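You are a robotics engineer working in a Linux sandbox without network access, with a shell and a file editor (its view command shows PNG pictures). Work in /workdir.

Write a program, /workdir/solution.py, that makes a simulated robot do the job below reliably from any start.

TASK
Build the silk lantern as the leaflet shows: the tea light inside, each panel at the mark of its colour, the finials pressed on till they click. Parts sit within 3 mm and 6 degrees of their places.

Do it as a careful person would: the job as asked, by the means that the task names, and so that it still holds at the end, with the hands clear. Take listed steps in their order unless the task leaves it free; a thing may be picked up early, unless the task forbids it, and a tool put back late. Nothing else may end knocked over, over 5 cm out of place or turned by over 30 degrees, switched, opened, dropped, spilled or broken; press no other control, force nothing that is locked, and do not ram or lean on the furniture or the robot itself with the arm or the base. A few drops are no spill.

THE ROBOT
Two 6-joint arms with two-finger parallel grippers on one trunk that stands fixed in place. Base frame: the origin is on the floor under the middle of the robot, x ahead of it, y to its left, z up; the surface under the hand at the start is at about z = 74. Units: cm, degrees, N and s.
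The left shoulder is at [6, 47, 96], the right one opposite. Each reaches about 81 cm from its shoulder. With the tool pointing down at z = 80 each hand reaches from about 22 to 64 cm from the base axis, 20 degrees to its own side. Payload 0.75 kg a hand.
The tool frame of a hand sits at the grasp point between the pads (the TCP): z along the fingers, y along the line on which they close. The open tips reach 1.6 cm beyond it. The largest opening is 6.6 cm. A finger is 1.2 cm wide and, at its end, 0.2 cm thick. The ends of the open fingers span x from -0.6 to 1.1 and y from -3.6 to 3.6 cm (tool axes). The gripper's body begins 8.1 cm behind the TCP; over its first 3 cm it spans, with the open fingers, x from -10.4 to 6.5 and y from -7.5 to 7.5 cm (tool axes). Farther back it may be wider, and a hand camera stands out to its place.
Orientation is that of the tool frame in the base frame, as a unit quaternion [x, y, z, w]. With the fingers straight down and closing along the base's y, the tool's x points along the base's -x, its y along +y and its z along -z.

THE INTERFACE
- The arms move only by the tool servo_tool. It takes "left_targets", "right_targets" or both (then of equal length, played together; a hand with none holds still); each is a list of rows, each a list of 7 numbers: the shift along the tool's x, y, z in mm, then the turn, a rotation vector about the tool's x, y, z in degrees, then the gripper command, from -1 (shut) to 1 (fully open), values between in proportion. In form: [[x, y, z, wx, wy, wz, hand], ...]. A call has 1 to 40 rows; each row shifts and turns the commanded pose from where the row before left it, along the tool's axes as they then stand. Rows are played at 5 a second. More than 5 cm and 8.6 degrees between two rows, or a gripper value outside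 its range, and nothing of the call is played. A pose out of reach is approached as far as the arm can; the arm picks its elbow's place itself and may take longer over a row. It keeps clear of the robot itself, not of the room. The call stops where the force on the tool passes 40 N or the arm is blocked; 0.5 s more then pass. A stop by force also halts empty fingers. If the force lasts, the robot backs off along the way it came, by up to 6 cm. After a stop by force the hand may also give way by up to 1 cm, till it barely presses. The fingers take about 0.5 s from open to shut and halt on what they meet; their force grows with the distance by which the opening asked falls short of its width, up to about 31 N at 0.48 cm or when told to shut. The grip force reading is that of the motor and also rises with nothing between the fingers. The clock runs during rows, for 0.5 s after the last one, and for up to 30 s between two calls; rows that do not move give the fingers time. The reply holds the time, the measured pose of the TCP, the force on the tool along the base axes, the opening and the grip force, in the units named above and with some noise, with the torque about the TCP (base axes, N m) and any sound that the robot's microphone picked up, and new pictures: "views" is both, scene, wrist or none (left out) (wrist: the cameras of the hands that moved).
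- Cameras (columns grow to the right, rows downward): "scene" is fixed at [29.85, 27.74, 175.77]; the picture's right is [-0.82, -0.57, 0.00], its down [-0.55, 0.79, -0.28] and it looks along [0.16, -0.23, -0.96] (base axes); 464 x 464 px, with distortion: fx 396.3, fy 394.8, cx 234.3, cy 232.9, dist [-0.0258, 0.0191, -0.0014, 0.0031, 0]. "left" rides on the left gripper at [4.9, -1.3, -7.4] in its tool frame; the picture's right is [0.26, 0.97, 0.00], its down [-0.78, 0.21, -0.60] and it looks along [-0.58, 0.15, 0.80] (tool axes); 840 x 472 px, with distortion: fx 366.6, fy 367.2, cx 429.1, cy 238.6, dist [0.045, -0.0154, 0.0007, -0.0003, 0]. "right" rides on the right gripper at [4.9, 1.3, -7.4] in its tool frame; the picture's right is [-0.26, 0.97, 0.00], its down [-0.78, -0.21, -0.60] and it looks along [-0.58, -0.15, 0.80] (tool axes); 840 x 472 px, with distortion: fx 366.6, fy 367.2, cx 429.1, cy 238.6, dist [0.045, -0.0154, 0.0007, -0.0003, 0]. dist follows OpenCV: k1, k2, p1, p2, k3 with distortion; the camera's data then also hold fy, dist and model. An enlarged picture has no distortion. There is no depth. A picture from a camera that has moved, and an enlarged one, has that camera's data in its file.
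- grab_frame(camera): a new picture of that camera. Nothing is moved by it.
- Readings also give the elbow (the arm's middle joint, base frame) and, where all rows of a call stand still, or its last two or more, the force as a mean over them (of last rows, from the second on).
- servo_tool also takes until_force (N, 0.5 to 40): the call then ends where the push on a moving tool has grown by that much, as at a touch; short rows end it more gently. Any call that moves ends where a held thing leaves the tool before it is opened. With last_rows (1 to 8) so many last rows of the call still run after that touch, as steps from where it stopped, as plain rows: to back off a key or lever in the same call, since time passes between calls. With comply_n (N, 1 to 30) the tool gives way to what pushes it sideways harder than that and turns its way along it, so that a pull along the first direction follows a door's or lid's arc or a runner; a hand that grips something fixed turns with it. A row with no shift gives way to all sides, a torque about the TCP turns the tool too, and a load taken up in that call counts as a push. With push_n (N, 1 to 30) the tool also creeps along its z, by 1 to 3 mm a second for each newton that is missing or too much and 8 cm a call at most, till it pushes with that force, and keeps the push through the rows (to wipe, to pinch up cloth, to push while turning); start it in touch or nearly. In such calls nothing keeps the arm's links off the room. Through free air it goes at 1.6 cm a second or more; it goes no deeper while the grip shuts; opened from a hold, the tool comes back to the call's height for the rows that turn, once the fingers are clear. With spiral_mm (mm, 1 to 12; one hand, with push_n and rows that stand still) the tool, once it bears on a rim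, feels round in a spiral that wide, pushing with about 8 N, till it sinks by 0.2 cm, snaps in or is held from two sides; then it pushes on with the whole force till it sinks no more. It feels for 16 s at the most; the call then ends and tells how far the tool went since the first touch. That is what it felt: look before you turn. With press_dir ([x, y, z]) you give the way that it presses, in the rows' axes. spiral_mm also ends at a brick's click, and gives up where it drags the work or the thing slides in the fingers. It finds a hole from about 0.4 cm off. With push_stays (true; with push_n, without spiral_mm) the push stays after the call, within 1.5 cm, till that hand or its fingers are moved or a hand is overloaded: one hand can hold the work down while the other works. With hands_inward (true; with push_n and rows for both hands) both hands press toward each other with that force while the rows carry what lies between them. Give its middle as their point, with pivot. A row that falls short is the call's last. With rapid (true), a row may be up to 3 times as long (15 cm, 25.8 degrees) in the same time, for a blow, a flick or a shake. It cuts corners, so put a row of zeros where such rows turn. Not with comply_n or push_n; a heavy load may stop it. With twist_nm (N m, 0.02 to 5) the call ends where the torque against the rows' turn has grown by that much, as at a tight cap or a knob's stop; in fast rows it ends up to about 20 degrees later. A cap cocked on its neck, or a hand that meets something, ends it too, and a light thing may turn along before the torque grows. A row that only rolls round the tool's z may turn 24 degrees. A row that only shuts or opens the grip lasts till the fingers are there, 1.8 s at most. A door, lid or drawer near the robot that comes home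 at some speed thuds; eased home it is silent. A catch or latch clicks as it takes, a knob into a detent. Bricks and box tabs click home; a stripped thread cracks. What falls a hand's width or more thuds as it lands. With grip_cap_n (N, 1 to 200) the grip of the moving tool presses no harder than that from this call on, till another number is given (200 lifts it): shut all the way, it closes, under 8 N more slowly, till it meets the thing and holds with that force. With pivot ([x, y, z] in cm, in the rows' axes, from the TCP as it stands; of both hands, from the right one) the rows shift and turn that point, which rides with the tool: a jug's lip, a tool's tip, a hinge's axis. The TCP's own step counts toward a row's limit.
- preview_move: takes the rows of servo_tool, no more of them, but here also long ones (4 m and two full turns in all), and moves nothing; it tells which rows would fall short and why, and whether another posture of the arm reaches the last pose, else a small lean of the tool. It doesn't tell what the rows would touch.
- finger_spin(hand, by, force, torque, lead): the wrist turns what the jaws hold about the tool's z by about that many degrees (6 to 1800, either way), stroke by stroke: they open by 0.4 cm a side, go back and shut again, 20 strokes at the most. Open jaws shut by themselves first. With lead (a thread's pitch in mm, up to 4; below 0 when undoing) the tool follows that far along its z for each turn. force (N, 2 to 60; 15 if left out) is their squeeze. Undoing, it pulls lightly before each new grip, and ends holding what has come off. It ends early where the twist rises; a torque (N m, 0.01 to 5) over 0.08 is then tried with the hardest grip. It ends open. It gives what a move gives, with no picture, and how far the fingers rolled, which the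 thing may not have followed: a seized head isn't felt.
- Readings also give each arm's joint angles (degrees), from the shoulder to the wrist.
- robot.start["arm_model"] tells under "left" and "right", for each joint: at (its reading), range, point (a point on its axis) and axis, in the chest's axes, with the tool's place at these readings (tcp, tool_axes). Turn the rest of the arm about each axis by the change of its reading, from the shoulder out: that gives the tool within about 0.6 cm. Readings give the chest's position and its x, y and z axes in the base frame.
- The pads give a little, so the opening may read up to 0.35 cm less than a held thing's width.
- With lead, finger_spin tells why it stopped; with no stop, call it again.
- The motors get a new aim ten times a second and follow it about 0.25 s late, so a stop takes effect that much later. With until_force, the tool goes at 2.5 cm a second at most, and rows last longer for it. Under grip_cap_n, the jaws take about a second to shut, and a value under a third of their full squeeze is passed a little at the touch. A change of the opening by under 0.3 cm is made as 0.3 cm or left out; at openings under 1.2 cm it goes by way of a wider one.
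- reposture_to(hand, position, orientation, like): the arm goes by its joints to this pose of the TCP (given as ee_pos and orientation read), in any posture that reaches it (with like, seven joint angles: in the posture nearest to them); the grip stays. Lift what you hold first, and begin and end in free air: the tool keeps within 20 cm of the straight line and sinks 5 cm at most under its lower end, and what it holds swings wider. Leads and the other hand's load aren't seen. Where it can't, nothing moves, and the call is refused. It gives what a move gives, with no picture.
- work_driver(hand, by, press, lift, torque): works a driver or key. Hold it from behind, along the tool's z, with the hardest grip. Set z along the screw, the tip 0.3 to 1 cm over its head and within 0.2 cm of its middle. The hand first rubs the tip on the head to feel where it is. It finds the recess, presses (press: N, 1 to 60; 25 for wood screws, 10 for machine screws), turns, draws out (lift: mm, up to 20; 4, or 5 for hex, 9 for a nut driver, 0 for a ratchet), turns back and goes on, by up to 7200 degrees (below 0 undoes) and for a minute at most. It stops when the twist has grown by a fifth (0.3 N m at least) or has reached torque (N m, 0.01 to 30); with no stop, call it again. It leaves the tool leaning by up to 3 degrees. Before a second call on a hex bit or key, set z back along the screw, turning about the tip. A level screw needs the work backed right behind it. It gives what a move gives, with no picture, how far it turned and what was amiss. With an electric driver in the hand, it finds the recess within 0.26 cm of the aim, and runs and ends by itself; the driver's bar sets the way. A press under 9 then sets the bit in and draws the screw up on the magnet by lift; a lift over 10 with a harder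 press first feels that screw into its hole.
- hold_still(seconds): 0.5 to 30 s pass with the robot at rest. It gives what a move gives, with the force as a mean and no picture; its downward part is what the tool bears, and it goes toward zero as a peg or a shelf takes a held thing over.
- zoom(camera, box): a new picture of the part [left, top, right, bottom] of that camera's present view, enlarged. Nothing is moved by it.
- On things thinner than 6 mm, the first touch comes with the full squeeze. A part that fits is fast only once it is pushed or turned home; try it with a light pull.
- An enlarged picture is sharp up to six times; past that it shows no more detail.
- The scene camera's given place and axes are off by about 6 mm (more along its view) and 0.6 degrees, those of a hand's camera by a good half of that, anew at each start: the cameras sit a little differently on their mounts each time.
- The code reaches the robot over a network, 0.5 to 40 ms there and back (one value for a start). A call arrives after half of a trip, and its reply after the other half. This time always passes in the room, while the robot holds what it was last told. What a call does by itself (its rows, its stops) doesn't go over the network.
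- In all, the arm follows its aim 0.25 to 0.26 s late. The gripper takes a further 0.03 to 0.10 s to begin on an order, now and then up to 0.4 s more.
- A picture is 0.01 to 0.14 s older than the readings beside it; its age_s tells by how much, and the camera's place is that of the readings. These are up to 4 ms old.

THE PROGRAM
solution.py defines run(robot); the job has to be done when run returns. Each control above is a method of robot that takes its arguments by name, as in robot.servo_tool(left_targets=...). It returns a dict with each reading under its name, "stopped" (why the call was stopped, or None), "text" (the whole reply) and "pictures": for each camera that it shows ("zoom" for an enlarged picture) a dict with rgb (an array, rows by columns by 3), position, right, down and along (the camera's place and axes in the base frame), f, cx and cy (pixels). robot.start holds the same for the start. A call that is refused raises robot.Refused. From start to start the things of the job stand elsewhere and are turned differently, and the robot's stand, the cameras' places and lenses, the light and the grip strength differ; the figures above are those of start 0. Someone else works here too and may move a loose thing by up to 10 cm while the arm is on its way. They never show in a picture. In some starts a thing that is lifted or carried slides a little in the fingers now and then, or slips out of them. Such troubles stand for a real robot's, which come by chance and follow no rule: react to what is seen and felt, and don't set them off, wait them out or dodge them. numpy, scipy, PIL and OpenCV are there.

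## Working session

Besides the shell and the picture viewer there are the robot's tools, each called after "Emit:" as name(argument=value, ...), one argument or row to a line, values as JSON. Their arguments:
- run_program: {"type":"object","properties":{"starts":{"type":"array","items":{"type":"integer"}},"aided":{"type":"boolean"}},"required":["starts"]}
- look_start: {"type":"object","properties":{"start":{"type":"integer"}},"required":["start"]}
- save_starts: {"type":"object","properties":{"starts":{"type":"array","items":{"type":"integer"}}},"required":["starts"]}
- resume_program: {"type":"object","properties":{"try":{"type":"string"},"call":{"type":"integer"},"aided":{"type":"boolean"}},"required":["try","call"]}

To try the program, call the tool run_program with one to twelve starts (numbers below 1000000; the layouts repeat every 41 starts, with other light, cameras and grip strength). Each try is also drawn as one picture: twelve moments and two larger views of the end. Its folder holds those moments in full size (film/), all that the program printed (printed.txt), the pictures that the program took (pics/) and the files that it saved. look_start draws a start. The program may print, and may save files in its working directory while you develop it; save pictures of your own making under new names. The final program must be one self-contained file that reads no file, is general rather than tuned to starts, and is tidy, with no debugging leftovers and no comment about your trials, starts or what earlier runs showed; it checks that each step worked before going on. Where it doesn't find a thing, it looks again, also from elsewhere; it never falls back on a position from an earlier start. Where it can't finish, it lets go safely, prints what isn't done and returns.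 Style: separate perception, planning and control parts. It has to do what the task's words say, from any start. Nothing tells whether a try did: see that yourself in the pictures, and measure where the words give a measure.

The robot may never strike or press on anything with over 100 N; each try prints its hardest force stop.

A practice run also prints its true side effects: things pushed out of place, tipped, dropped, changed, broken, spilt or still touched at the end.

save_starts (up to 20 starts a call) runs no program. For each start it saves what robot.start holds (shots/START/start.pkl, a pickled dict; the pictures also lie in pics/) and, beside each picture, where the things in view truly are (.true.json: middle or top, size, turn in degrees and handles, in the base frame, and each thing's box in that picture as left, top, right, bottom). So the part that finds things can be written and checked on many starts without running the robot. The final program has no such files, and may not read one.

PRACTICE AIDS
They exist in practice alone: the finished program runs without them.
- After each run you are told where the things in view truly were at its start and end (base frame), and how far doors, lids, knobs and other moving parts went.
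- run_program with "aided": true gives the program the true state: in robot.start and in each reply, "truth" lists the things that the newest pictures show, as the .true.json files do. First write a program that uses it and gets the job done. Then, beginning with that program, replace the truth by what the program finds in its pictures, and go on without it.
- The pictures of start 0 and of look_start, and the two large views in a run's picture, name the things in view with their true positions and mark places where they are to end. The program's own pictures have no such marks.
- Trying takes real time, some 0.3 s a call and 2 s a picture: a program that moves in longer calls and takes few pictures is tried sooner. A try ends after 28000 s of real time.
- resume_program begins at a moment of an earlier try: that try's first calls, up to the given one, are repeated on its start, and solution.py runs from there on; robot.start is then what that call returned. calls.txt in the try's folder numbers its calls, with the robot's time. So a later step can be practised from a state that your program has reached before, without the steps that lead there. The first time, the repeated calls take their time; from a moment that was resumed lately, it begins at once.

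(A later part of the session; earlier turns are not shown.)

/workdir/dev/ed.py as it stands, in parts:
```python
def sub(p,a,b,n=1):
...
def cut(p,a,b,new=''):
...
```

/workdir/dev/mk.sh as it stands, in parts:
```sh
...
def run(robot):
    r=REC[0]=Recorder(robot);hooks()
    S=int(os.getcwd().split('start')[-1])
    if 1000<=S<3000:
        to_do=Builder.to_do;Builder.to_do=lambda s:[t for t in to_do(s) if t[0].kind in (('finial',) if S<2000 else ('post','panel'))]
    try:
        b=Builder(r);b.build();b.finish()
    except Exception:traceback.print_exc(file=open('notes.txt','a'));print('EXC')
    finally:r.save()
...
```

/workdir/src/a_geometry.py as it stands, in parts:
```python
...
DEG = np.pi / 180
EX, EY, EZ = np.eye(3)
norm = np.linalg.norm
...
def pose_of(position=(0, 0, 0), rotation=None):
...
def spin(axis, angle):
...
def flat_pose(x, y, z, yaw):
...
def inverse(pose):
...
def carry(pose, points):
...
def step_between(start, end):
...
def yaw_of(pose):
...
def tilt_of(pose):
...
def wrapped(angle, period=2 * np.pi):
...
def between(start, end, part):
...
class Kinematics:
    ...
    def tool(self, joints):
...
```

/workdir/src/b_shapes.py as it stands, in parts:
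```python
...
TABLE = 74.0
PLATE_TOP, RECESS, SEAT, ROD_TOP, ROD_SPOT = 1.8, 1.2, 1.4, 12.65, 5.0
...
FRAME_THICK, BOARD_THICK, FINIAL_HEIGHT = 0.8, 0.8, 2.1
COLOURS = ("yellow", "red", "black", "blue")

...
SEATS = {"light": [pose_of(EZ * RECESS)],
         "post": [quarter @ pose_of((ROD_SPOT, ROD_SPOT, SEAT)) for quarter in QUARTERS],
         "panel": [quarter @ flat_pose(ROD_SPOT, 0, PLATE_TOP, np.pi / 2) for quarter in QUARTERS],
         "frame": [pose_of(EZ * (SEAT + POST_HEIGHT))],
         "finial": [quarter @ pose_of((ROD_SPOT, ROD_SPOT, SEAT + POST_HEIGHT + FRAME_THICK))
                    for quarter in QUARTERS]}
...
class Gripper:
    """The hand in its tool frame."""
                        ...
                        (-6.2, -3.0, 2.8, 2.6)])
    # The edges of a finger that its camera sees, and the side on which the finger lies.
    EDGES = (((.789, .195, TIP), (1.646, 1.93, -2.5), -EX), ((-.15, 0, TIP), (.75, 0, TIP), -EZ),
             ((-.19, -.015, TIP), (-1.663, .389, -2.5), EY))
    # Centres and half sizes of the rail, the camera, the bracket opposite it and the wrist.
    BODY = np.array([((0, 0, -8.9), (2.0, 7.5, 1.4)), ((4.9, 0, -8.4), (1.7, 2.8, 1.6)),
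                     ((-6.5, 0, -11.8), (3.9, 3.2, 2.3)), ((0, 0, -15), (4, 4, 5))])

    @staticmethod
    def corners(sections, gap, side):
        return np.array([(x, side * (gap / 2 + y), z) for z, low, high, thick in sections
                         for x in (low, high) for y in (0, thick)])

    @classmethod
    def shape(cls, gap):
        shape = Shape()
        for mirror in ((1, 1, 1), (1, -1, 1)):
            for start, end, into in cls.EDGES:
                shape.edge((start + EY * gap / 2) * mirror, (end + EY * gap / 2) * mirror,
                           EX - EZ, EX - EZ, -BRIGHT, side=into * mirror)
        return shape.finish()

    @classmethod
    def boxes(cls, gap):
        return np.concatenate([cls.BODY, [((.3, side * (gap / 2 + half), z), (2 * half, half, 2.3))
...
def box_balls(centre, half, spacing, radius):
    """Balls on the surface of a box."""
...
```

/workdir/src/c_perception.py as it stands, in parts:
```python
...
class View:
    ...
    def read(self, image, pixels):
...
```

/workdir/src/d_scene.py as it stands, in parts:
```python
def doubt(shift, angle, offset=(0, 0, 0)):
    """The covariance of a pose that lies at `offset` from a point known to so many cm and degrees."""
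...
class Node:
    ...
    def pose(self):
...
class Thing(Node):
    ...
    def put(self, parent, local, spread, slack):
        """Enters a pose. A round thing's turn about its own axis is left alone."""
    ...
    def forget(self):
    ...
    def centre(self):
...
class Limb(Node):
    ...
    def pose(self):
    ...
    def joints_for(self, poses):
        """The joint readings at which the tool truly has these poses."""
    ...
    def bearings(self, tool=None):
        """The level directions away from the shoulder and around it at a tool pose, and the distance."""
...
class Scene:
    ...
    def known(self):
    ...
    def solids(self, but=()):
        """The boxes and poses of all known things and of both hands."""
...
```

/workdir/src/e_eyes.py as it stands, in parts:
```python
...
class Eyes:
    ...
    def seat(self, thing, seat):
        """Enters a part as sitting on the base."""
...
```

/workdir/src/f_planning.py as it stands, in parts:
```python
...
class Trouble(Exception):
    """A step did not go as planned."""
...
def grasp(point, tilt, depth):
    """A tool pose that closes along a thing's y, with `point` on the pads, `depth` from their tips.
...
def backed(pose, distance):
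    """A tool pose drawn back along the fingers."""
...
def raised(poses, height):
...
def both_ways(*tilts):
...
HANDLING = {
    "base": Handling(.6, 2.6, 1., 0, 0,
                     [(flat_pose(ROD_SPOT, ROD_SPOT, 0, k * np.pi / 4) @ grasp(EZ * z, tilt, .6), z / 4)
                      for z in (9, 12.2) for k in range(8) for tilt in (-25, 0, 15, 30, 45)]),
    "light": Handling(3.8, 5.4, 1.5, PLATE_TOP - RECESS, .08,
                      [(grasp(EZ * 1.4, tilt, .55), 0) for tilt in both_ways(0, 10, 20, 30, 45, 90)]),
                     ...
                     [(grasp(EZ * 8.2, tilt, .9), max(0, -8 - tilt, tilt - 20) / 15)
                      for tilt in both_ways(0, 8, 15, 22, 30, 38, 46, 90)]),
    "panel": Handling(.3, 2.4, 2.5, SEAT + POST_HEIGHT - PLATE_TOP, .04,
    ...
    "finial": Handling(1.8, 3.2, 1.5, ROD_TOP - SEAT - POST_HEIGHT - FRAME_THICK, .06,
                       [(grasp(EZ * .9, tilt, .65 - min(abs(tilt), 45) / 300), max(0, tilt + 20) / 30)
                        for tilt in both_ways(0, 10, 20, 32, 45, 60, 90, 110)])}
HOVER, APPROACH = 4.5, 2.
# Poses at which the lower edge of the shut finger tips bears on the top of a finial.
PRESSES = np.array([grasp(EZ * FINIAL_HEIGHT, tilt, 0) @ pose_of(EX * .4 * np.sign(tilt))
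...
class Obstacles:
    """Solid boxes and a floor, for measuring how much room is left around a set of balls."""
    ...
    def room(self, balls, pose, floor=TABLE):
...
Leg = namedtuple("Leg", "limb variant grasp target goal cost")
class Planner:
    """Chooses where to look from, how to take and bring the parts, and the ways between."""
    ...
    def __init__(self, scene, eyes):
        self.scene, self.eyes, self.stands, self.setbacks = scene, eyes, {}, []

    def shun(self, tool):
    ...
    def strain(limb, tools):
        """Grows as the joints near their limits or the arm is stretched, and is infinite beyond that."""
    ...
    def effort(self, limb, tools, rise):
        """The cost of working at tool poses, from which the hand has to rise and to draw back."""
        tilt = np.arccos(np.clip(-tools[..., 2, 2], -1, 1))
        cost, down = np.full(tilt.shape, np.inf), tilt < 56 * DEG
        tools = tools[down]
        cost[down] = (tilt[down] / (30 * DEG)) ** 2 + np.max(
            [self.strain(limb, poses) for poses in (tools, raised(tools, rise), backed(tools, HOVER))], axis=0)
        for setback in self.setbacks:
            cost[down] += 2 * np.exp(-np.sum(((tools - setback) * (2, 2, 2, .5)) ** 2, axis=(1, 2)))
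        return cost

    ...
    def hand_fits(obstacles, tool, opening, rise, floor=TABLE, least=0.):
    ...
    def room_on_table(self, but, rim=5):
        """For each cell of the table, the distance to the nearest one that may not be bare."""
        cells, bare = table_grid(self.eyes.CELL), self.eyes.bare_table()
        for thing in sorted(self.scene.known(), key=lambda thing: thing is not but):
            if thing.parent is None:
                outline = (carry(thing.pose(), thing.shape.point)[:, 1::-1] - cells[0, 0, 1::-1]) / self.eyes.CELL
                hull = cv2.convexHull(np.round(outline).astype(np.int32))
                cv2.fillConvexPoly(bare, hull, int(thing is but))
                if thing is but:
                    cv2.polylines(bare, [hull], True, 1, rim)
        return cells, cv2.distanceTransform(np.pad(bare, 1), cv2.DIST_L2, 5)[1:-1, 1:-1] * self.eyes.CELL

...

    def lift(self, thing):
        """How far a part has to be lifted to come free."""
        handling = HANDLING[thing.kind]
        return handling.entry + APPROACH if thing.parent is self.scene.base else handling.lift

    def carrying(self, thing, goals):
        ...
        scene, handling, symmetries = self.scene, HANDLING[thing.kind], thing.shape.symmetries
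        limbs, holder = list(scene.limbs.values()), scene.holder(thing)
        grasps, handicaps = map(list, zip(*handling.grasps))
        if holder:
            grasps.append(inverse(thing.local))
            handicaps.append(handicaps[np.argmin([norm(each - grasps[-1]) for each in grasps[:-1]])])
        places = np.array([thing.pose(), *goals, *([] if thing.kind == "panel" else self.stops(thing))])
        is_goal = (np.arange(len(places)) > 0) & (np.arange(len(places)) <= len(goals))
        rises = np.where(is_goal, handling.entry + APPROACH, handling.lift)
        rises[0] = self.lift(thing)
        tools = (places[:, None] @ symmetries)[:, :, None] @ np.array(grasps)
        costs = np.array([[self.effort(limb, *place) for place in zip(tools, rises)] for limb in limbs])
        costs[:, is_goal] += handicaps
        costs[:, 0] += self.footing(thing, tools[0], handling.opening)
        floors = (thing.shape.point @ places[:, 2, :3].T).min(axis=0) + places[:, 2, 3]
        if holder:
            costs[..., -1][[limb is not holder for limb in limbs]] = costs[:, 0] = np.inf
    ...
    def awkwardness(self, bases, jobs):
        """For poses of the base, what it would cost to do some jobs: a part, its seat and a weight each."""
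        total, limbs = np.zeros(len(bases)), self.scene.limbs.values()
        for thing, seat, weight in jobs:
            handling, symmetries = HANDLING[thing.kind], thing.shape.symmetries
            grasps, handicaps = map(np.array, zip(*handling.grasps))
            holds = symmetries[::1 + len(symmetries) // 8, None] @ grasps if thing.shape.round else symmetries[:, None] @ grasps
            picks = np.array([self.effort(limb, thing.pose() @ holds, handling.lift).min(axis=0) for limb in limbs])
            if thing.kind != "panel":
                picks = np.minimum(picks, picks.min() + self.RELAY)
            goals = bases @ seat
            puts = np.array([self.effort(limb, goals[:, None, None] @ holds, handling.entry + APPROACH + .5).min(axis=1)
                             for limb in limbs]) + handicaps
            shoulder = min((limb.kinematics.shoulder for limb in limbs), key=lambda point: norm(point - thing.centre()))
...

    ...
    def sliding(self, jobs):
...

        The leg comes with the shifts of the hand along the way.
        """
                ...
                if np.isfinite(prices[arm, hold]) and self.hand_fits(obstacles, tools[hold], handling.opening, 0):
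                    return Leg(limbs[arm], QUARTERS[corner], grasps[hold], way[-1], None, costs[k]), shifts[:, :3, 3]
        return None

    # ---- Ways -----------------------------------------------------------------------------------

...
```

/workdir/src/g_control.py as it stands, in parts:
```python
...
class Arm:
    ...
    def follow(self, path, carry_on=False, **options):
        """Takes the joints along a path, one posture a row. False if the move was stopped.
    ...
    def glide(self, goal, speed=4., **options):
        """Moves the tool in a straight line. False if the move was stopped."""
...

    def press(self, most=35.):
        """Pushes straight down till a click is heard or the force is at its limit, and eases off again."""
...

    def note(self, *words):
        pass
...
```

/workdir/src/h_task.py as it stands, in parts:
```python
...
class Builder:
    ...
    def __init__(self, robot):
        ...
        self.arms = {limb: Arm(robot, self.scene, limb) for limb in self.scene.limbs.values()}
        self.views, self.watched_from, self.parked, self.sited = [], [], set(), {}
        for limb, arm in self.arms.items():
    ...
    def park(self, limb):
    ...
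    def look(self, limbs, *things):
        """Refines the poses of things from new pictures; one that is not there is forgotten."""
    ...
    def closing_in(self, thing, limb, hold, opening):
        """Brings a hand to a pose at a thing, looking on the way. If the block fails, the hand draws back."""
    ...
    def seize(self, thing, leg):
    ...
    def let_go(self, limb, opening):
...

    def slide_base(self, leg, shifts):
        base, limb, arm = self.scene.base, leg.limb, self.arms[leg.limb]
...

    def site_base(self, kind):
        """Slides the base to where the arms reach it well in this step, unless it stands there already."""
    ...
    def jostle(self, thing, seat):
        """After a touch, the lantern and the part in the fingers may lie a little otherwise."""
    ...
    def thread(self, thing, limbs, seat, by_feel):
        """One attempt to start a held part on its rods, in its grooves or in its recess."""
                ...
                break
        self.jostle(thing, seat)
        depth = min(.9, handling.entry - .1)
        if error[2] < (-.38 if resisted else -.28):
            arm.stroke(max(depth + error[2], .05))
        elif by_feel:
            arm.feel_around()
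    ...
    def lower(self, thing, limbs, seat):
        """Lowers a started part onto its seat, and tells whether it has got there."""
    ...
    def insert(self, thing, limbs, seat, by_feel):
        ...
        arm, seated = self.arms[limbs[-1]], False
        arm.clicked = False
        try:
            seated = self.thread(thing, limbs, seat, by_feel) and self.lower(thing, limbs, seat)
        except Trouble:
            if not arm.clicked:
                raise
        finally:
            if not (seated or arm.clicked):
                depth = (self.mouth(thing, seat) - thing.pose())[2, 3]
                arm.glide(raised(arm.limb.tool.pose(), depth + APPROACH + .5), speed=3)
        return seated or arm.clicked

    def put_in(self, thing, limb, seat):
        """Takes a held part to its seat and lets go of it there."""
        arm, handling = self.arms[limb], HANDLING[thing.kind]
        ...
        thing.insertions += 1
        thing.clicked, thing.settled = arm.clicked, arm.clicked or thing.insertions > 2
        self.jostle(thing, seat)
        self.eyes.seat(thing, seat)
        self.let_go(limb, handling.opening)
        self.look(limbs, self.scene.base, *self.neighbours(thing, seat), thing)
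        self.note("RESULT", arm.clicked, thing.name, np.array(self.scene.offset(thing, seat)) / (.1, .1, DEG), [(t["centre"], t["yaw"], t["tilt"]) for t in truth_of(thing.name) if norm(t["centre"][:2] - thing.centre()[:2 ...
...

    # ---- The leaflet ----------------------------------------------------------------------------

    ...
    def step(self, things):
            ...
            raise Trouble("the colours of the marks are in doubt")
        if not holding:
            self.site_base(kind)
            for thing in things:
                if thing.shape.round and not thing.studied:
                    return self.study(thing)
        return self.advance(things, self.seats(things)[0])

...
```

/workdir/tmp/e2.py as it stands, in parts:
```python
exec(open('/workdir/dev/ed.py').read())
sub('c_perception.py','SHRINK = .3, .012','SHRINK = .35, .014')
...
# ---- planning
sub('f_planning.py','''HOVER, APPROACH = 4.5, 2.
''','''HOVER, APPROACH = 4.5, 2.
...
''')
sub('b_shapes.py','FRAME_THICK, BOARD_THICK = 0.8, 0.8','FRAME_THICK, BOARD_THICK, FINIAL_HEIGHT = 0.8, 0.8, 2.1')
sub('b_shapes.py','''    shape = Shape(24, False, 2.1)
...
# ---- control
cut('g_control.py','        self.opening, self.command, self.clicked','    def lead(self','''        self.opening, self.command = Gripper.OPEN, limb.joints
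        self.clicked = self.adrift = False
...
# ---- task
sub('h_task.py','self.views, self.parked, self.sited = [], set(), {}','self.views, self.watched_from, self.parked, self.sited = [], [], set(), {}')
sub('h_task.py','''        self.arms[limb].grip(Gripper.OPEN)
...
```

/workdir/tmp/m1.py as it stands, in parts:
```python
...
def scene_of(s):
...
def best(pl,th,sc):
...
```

```bash
cd /workdir; rm -rf tmp/src_028; cp -r src tmp/src_028; cat > tmp/e3.py <<'E'
exec(open('/workdir/dev/ed.py').read())
P='f_planning.py'
sub(P,"both_ways(0, 8, 15, 22, 30, 38, 46, 90)]","both_ways(0, 8, 15, 22, 30, 38, 46, 54, 90)]")
sub(P,".65 - min(abs(tilt), 45) / 300",".65 - min(abs(tilt), 80) / 300")
sub(P,"HOVER, APPROACH = 4.5, 2.\n","HOVER, APPROACH = 4.5, 2.5\n")
sub(P,'''    def lift(self, thing):
        """How far a part has to be lifted to come free."""
        handling = HANDLING[thing.kind]
        return handling.entry + APPROACH if thing.parent is self.scene.base else handling.lift
''','''    @staticmethod
    def headroom(thing):
        """How high over its seat a part is clear of the lantern."""
        return max(HANDLING[thing.kind].entry + APPROACH, ROD_TOP + 1 - SEATS[thing.kind][0][2, 3])

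    def lift(self, thing):
        """How far a part has to be lifted to come free."""
        return self.headroom(thing) if thing.parent is self.scene.base else HANDLING[thing.kind].lift
''')
sub(P,"rises = np.where(is_goal, handling.entry + APPROACH, handling.lift)","rises = np.where(is_goal, self.headroom(thing), handling.lift)")
sub(P,"handling.entry + APPROACH + .5).min(axis=1)","self.headroom(thing)).min(axis=1)")
sub(P,'''        cost[down] = (tilt[down] / (30 * DEG)) ** 2 + np.max(
            [self.strain(limb, poses) for poses in (tools, raised(tools, rise), backed(tools, HOVER))], axis=0)
''','''        cost[down] = (tilt[down] / (30 * DEG)) ** 2 + np.max(
            [self.strain(limb, poses) for poses in (tools, raised(tools, rise), backed(tools, HOVER))], axis=0)
''')
sub(P,'''    # ---- Ways ---''','''    # ---- The place of the rack ------------------------------------------------------------------

    def drawing(self):
        """How to draw the rack a little nearer by a panel if its last one is hard to reach, or None.

        The leg comes with the rack's present pose and its poses along the way.
        """
        scene, handling, limbs = self.scene, HANDLING["panel"], list(self.scene.limbs.values())
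        panels = sorted(scene.panels.values(), key=lambda panel: panel.centre()[0])
        if not all(panel.known and not panel.parent for panel in panels):
            return None
        last, handle = panels[-1], panels[1]
        limb = min(limbs, key=lambda each: norm(each.kinematics.shoulder - last.centre()))
        holds = (last.shape.symmetries[:, None] @ np.array([hold for hold, _ in handling.grasps])).reshape(-1, 4, 4)
        rack = flat_pose(*last.centre()[:2], TABLE, wrapped(yaw_of(last.pose()) + np.pi / 2, np.pi)) @ pose_of(-EX * RACK_END)
        present = self.effort(limb, last.pose() @ holds, handling.lift).min()
        if present < 3:
            return None
        moves = [(shift, angle * DEG) for shift in (2, 3, 4) for angle in range(-18, 19, 3)]
        ways = [np.array([rack @ spin(EZ, part * angle / 2) @ pose_of(-EX * part * shift) @ spin(EZ, part * angle / 2)
                          for part in np.linspace(0, 1, 9)]) for shift, angle in moves]
        costs = [self.effort(limb, way[-1] @ inverse(rack) @ last.pose() @ holds, handling.lift).min()
                 + shift / 10 + 5 * abs(angle) for way, (shift, angle) in zip(ways, moves)]
        around = Obstacles(scene.solids(but=(*panels, scene.light, *limbs)))
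        obstacles, lining = Obstacles(scene.solids(but=(handle, *limbs))), box_balls(*RACK, 1., 0)
        for k in np.argsort(costs)[:np.sum(np.less(costs, present))]:
            if min(around.room(lining, pose, 0) for pose in ways[k]) >= min(.8, around.room(lining, rack, 0)):
                tools = (ways[k] @ inverse(rack) @ handle.pose())[:, None] @ holds
                prices = self.effort(limb, tools, handling.lift).max(axis=0) + np.abs(holds[:, 0, 3])
                for hold in np.argsort(prices)[:np.isfinite(prices).sum()]:
                    if self.hand_fits(obstacles, tools[0, hold], handling.opening, 0):
                        return handle, Leg(limb, np.eye(4), holds[hold], None, None, costs[k]), ways[k]
        return None

    # ---- Ways ---''')
sub('b_shapes.py',"COLOURS = (","""# The board in which the panels stand: its box, and how far its last panel is from its middle.
RACK, RACK_END = np.array([(0, 0, BOARD_THICK / 2), (14, 7.5, BOARD_THICK / 2)]), 10.9
COLOURS = (""")
H='h_task.py'
sub(H,"APPROACH + .5","APPROACH",0)
sub(H,"""for height in sorted({max(ROD_TOP + 1 - seat[2, 3] - handling.entry, APPROACH), APPROACH}, reverse=True):""",
"""for height in dict.fromkeys(np.round((self.planner.headroom(thing) - handling.entry, APPROACH), 1)):""")
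E
python tmp/e3.py; grep -n APPROACH src/*.py; cat > tmp/m4.py <<'E'
__name__='x';exec(open('/workdir/tmp/m1.py').read())
for s in range(41):
    sc,extra=scene_of(s);pl=Planner(sc,None);t=time.time();r=pl.drawing()
    if r:
        h,leg,way=r;print(s,h.name,'cost %.1f'%leg.cost,'tilt %.0f'%(np.arcsin(leg.grasp[0,2])/DEG),leg.grasp[:3,3],step_between(way[0],way[-1])/(1,1,1,DEG,DEG,DEG),'%.1fs'%(time.time()-t))
        for p in sc.panels.values():p.local=way[-1]@inverse(way[0])@p.local
        print('   ',[np.round(best(pl,p,sc),1).tolist() for p in sc.panels.values()])
    elif s in(7,33,34,37):print(s,'none')
E
python tmp/m4.py
```

```text
src/f_planning.py:57:HOVER, APPROACH = 4.5, 2.5
src/f_planning.py:166:        return max(HANDLING[thing.kind].entry + APPROACH, ROD_TOP + 1 - SEATS[thing.kind][0][2, 3])
src/f_planning.py:223:        costs = np.array([self.effort(limb, tools, APPROACH) for limb in limbs])
src/f_planning.py:225:            if np.isfinite(costs[arm, hold]) and self.hand_fits(obstacles, tools[hold], 0, APPROACH):
src/h_task.py:215:        self.go(limb, limb.above(leg.target @ inverse(thing.local), APPROACH))
src/h_task.py:218:        arm.hover(thing, leg.target, APPROACH, .8)
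src/h_task.py:340:                arm.glide(raised(arm.limb.tool.pose(), depth + APPROACH), speed=3)
src/h_task.py:349:            for height in dict.fromkeys(np.round((self.planner.headroom(thing) - handling.entry, APPROACH), 1)):
7 red panel cost 0.9 tilt 10 [0.148 0.    9.189] [-3.978  0.418  0.     0.     0.     0.   ] 0.1s
    [[0.0, 0.0, 16.5], [0.0, 0.0, 11.7], [0.0, 0.0, 6.7], [0.5, 10.0, 2.6]]
33 red panel cost 1.4 tilt 10 [0.148 0.    9.189] [-3.961  0.557  0.     0.     0.     0.   ] 0.1s
    [[0.0, 0.0, 14.9], [0.0, 0.0, 10.0], [0.1, 0.0, 5.1], [1.0, 20.0, 2.3]]
34 red panel cost 0.7 tilt 10 [0.148 0.    9.189] [-3.939  0.695  0.     0.     0.     0.   ] 0.0s
    [[0.0, 0.0, 17.8], [0.0, 0.0, 14.0], [0.0, 0.0, 8.6], [0.3, 10.0, 3.9]]
37 red panel cost 3.3 tilt 20 [-0.009  0.     9.201] [-4.     0.035  0.     0.     0.    15.   ] 0.1s
    [[0.0, 0.0, 10.1], [0.0, 0.0, 6.0], [0.3, 10.0, 3.7], [1.5, 30.0, 2.2]]
```

```bash
cd /workdir; cat > tmp/e4.py <<'E'
exec(open('/workdir/dev/ed.py').read())
P='f_planning.py'
cut(P,"    def drawing(self):","    # ---- Ways ---",'''    def drawing(self):
        """How to draw the rack a little nearer by a panel if its last one is hard to reach, or None.

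        That is the panel, its leg and the moves along the way. The rack's new place is kept free.
        """
        scene, handling, limbs = self.scene, HANDLING["panel"], list(self.scene.limbs.values())
        panels = sorted(scene.panels.values(), key=lambda panel: panel.centre()[0])
        if not all(panel.known and not panel.parent for panel in panels):
            return None
        last, handle = panels[-1], panels[1]
        limb = min(limbs, key=lambda each: norm(each.kinematics.shoulder - last.centre()))
        holds = (last.shape.symmetries[:, None] @ np.array([hold for hold, _ in handling.grasps])).reshape(-1, 4, 4)
        rack = flat_pose(*last.centre()[:2], TABLE, wrapped(yaw_of(last.pose()) + np.pi / 2, np.pi)) @ pose_of(-EX * RACK_END)
        present, home = self.effort(limb, last.pose() @ holds, handling.lift).min(), [*self.rack_places, rack][0]
        options = []
        for shift, angle in itertools.product(np.arange(0, 4.1, .5), np.arange(-18, 19, 3) * DEG):
            way = np.array([rack @ spin(EZ, part * angle / 2) @ pose_of(-EX * part * shift) @ spin(EZ, part * angle / 2)
                            for part in np.linspace(0, 1, 9)])
            astray, moves = step_between(home, way[-1]), way @ inverse(rack)
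            cost = self.effort(limb, moves[-1] @ last.pose() @ holds, handling.lift).min() + shift / 10 + 4 * abs(angle)
            if present > max(3, cost + .3) and norm(astray[:3]) < 4.1 and norm(astray[3:]) < 22 * DEG:
                options.append((cost, moves))
        around = Obstacles(scene.solids(but=(*panels, scene.light, *limbs)))
        obstacles, lining = Obstacles(scene.solids(but=(handle, *limbs))), box_balls(*RACK, 1., 0)
        for cost, moves in sorted(options, key=lambda option: option[0]):
            if min(around.room(lining, move @ rack, 0) for move in moves) >= min(.8, around.room(lining, rack, 0) - .1):
                tools = (moves @ handle.pose())[:, None] @ holds
                prices = self.effort(limb, tools, handling.lift).max(axis=0) + np.abs(holds[:, 0, 3])
                for hold in np.argsort(prices)[:np.isfinite(prices).sum()]:
                    if self.hand_fits(obstacles, tools[0, hold], handling.opening, 0):
                        self.rack_places += [rack, moves[-1] @ rack]
                        return handle, Leg(limb, np.eye(4), holds[hold], moves[-1] @ handle.pose(), None, cost), moves
        return None

''')
sub(P,"        self.scene, self.eyes, self.stands, self.setbacks = scene, eyes, {}, []\n","        self.scene, self.eyes = scene, eyes\n        self.stands, self.setbacks, self.rack_places = {}, [], []\n")
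cut(P,'''        for thing in sorted(self.scene.known(), key=lambda thing: thing is not but):''',"        return cells, cv2.distanceT",'''        outlines = [(carry(thing.pose(), thing.shape.point), thing is but)
                    for thing in self.scene.known() if thing.parent is None]
        outlines += [(carry(rack, box_balls(*RACK, 30, 0)[:, :3]), False) for rack in self.rack_places]
        for points, freed in sorted(outlines, key=lambda outline: not outline[1]):
            hull = cv2.convexHull(np.round((points[:, 1::-1] - cells[0, 0, 1::-1]) / self.eyes.CELL).astype(np.int32))
            cv2.fillConvexPoly(bare, hull, int(freed))
            if freed:
                cv2.polylines(bare, [hull], True, 1, rim)
''')
sub(P,"""        The leg comes with the shifts of the hand along the way.""","""        The leg comes with the moves of the hand along the way.""")
sub(P,"None, costs[k]), shifts[:, :3, 3]","None, costs[k]), shifts + np.eye(4)")
H='h_task.py'
cut(H,"    def slide_base(","    def site_base(",'''    def drag(self, thing, leg, moves):
        """Takes hold of a thing and draws it over the table."""
        limb, arm = leg.limb, self.arms[leg.limb]
        self.seize(thing, leg)
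        end, tools = moves[-1] @ limb.tool.pose(), raised(moves[[0, *range(len(moves)), -1]] @ limb.tool.pose(), .3)
        path = limb.joints_for(np.array([between(a, b, part) for a, b in zip(tools, tools[1:]) for part in (.5, 1)]))
        if not np.isnan(path).any() and arm.follow(path):
            arm.glide(end)

    def slide_base(self, leg, moves):
        base, limb = self.scene.base, leg.limb
        self.drag(base, leg, moves)
        offset = (leg.target - limb.tool.pose())[:3, 3] * (1, 1, 0)
        base.put(None, leg.target, doubt((.5, .5, .02), (.1, .1, 8), offset), base.slack)
        self.let_go(limb, Gripper.OPEN)
        self.look([limb], base)
        self.note("slid", step_between(leg.target, base.pose()))

    def draw_rack(self, handle, leg, moves):
        self.draws += 1
        self.note("DRAW", handle.name, step_between(handle.pose(), leg.target), leg.cost)
        self.drag(handle, leg, moves)
        for panel in self.scene.panels.values():
            panel.local = moves[-1] @ panel.local
        self.let_go(leg.limb, HANDLING["panel"].opening)
        self.park(leg.limb)
        for panel in self.scene.panels.values():
            panel.forget()

''')
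sub(H,"self.views, self.watched_from, self.parked, self.sited = [], [], set(), {}","self.views, self.watched_from, self.parked, self.sited, self.draws = [], [], set(), {}, 0")
sub(H,'''        if not holding:
            self.site_base(kind)
''','''        if not holding:
            drawing = self.draws < 3 and self.planner.drawing()
            if drawing and kind == "panel":
                return self.draw_rack(*drawing)
            self.site_base(kind)
''')
sub(H,'''            seated = self.thread(thing, limbs, seat, by_feel) and self.lower(thing, limbs, seat)
''','''            seated = self.thread(thing, limbs, seat, by_feel) and self.lower(thing, limbs, seat)
            if seated and thing.kind == "finial":
                arm.press(22, 16)
''')
sub(H,'''        thing.clicked, thing.settled = arm.clicked, arm.clicked or thing.insertions > 2
        self.jostle(thing, seat)
        self.eyes.seat(thing, seat)
        self.let_go(limb, handling.opening)
''','''        self.jostle(thing, seat)
        self.eyes.seat(thing, seat)
        self.let_go(limb, handling.opening)
        thing.clicked, thing.settled = arm.clicked, arm.clicked or thing.insertions > 2
''')
cut(H,"        arm.clicked = False\n        with self.closing_in(finial","    # ---- The leaflet",'''        arm.clicked = False
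        finial.presses += 1
        try:
            with self.closing_in(finial, limb, hold, 0):
                arm.press(22 + 4 * finial.presses, 30)
                self.jostle(finial, finial.local)
                self.note("PRESSED", arm.clicked, limb.name, tilt_of(hold) / DEG)
                if not arm.clicked:
                    raise Trouble("the finial has not clicked")
            self.let_go(limb, 0)
        finally:
            finial.clicked, finial.settled = arm.clicked, arm.clicked or finial.settled

''')
G='g_control.py'
cut(G,"    def press(self","    def note(",'''    def press(self, force, steps):
        """Pushes down till a click is heard, and eases off again.

        Only a straight push snaps a part home, and the joints' friction adds a push to the side.
        So the hand rocks inward and outward as far as the part gives.
        """
        start, sense, rocked = self.limb.tool.pose(), -1, 0
        outward, sideways, _ = self.limb.bearings()
        for _ in range(steps):
            drift = (self.limb.tool.pose() - start)[:3, 3]
            self.note("press", np.r_[drift @ outward, drift @ sideways, drift[2], rocked] * 10, np.r_[self.limb.force @ outward, self.limb.force @ sideways, self.limb.force[2]], self.clicked)
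            if self.clicked or norm(drift) > .8:
                break
            if sense * (drift @ outward + .04) > .08 or sense * rocked > 2:
                sense = -sense
            rocked += .2 * sense
            down = np.clip((force - self.limb.force[2]) / 10, -.2, .3)
            if not self.shift(.2 * sense * outward - .6 * (drift @ sideways) * sideways - down * EZ, 2):
                break
        self.glide(self.limb.tool.pose())

''')
E
python tmp/e4.py; sed -i 's/    if 1000<=S<3000:/    if 1000<=S<3000 or 4000<=S<5000:/; s/((.finial.,) if S<2000 else (.post.,.panel.))/(("finial",) if S<2000 else ("post","panel") if S<3000 else ("post","frame","finial"))/' dev/mk.sh; cat dev/mk.sh; bash dev/mk.sh; sed -i 's/h,leg,way=r;/h,leg,way=r;way=way@pl.rack_places[0];/' tmp/m4.py; python tmp/m4.py; python -c "
for l in (7,12,24,33,34,36,37,2,6):print(l,[s for s in range(5000,5041) if s%41==l])"
```

```text
#!/bin/bash
# builds a development solution.py
cd /workdir
cat src/*.py dev/rec.py > solution.py
cat >> solution.py <<EOT

def run(robot):
    r=REC[0]=Recorder(robot);hooks()
    S=int(os.getcwd().split('start')[-1])
    if 1000<=S<3000 or 4000<=S<5000:
        to_do=Builder.to_do;Builder.to_do=lambda s:[t for t in to_do(s) if t[0].kind in (("finial",) if S<2000 else ("post","panel") if S<3000 else ("post","frame","finial"))]
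    try:
        b=Builder(r);b.build();b.finish()
    except Exception:traceback.print_exc(file=open('notes.txt','a'));print('EXC')
    finally:r.save()
EOT
python -c "import solution"
7 red panel cost 0.9 tilt 10 [0.148 0.    9.189] [-3.978  0.418  0.     0.     0.     0.   ] 0.2s
    [[0.0, 0.0, 16.5], [0.0, 0.0, 11.7], [0.0, 0.0, 6.7], [0.5, 10.0, 2.6]]
33 red panel cost 1.4 tilt 10 [0.148 0.    9.189] [-3.961  0.557  0.     0.     0.     0.   ] 0.1s
    [[0.0, 0.0, 14.9], [0.0, 0.0, 10.0], [0.1, 0.0, 5.1], [1.0, 20.0, 2.3]]
34 red panel cost 0.7 tilt 10 [0.148 0.    9.189] [-3.939  0.695  0.     0.     0.     0.   ] 0.1s
    [[0.0, 0.0, 17.8], [0.0, 0.0, 14.0], [0.0, 0.0, 8.6], [0.3, 10.0, 3.9]]
37 red panel cost 2.9 tilt 20 [-0.009  0.     9.201] [-3.999 -0.07   0.     0.     0.    18.   ] 0.1s
    [[0.0, 0.0, 9.5], [0.0, 0.0, 6.0], [0.2, 10.0, 4.1], [1.3, 30.0, 3.1]]
7 [5009]
12 [5014]
24 [5026]
33 [5035]
34 [5036]
36 [5038]
37 [5039]
2 [5004]
6 [5008]
```

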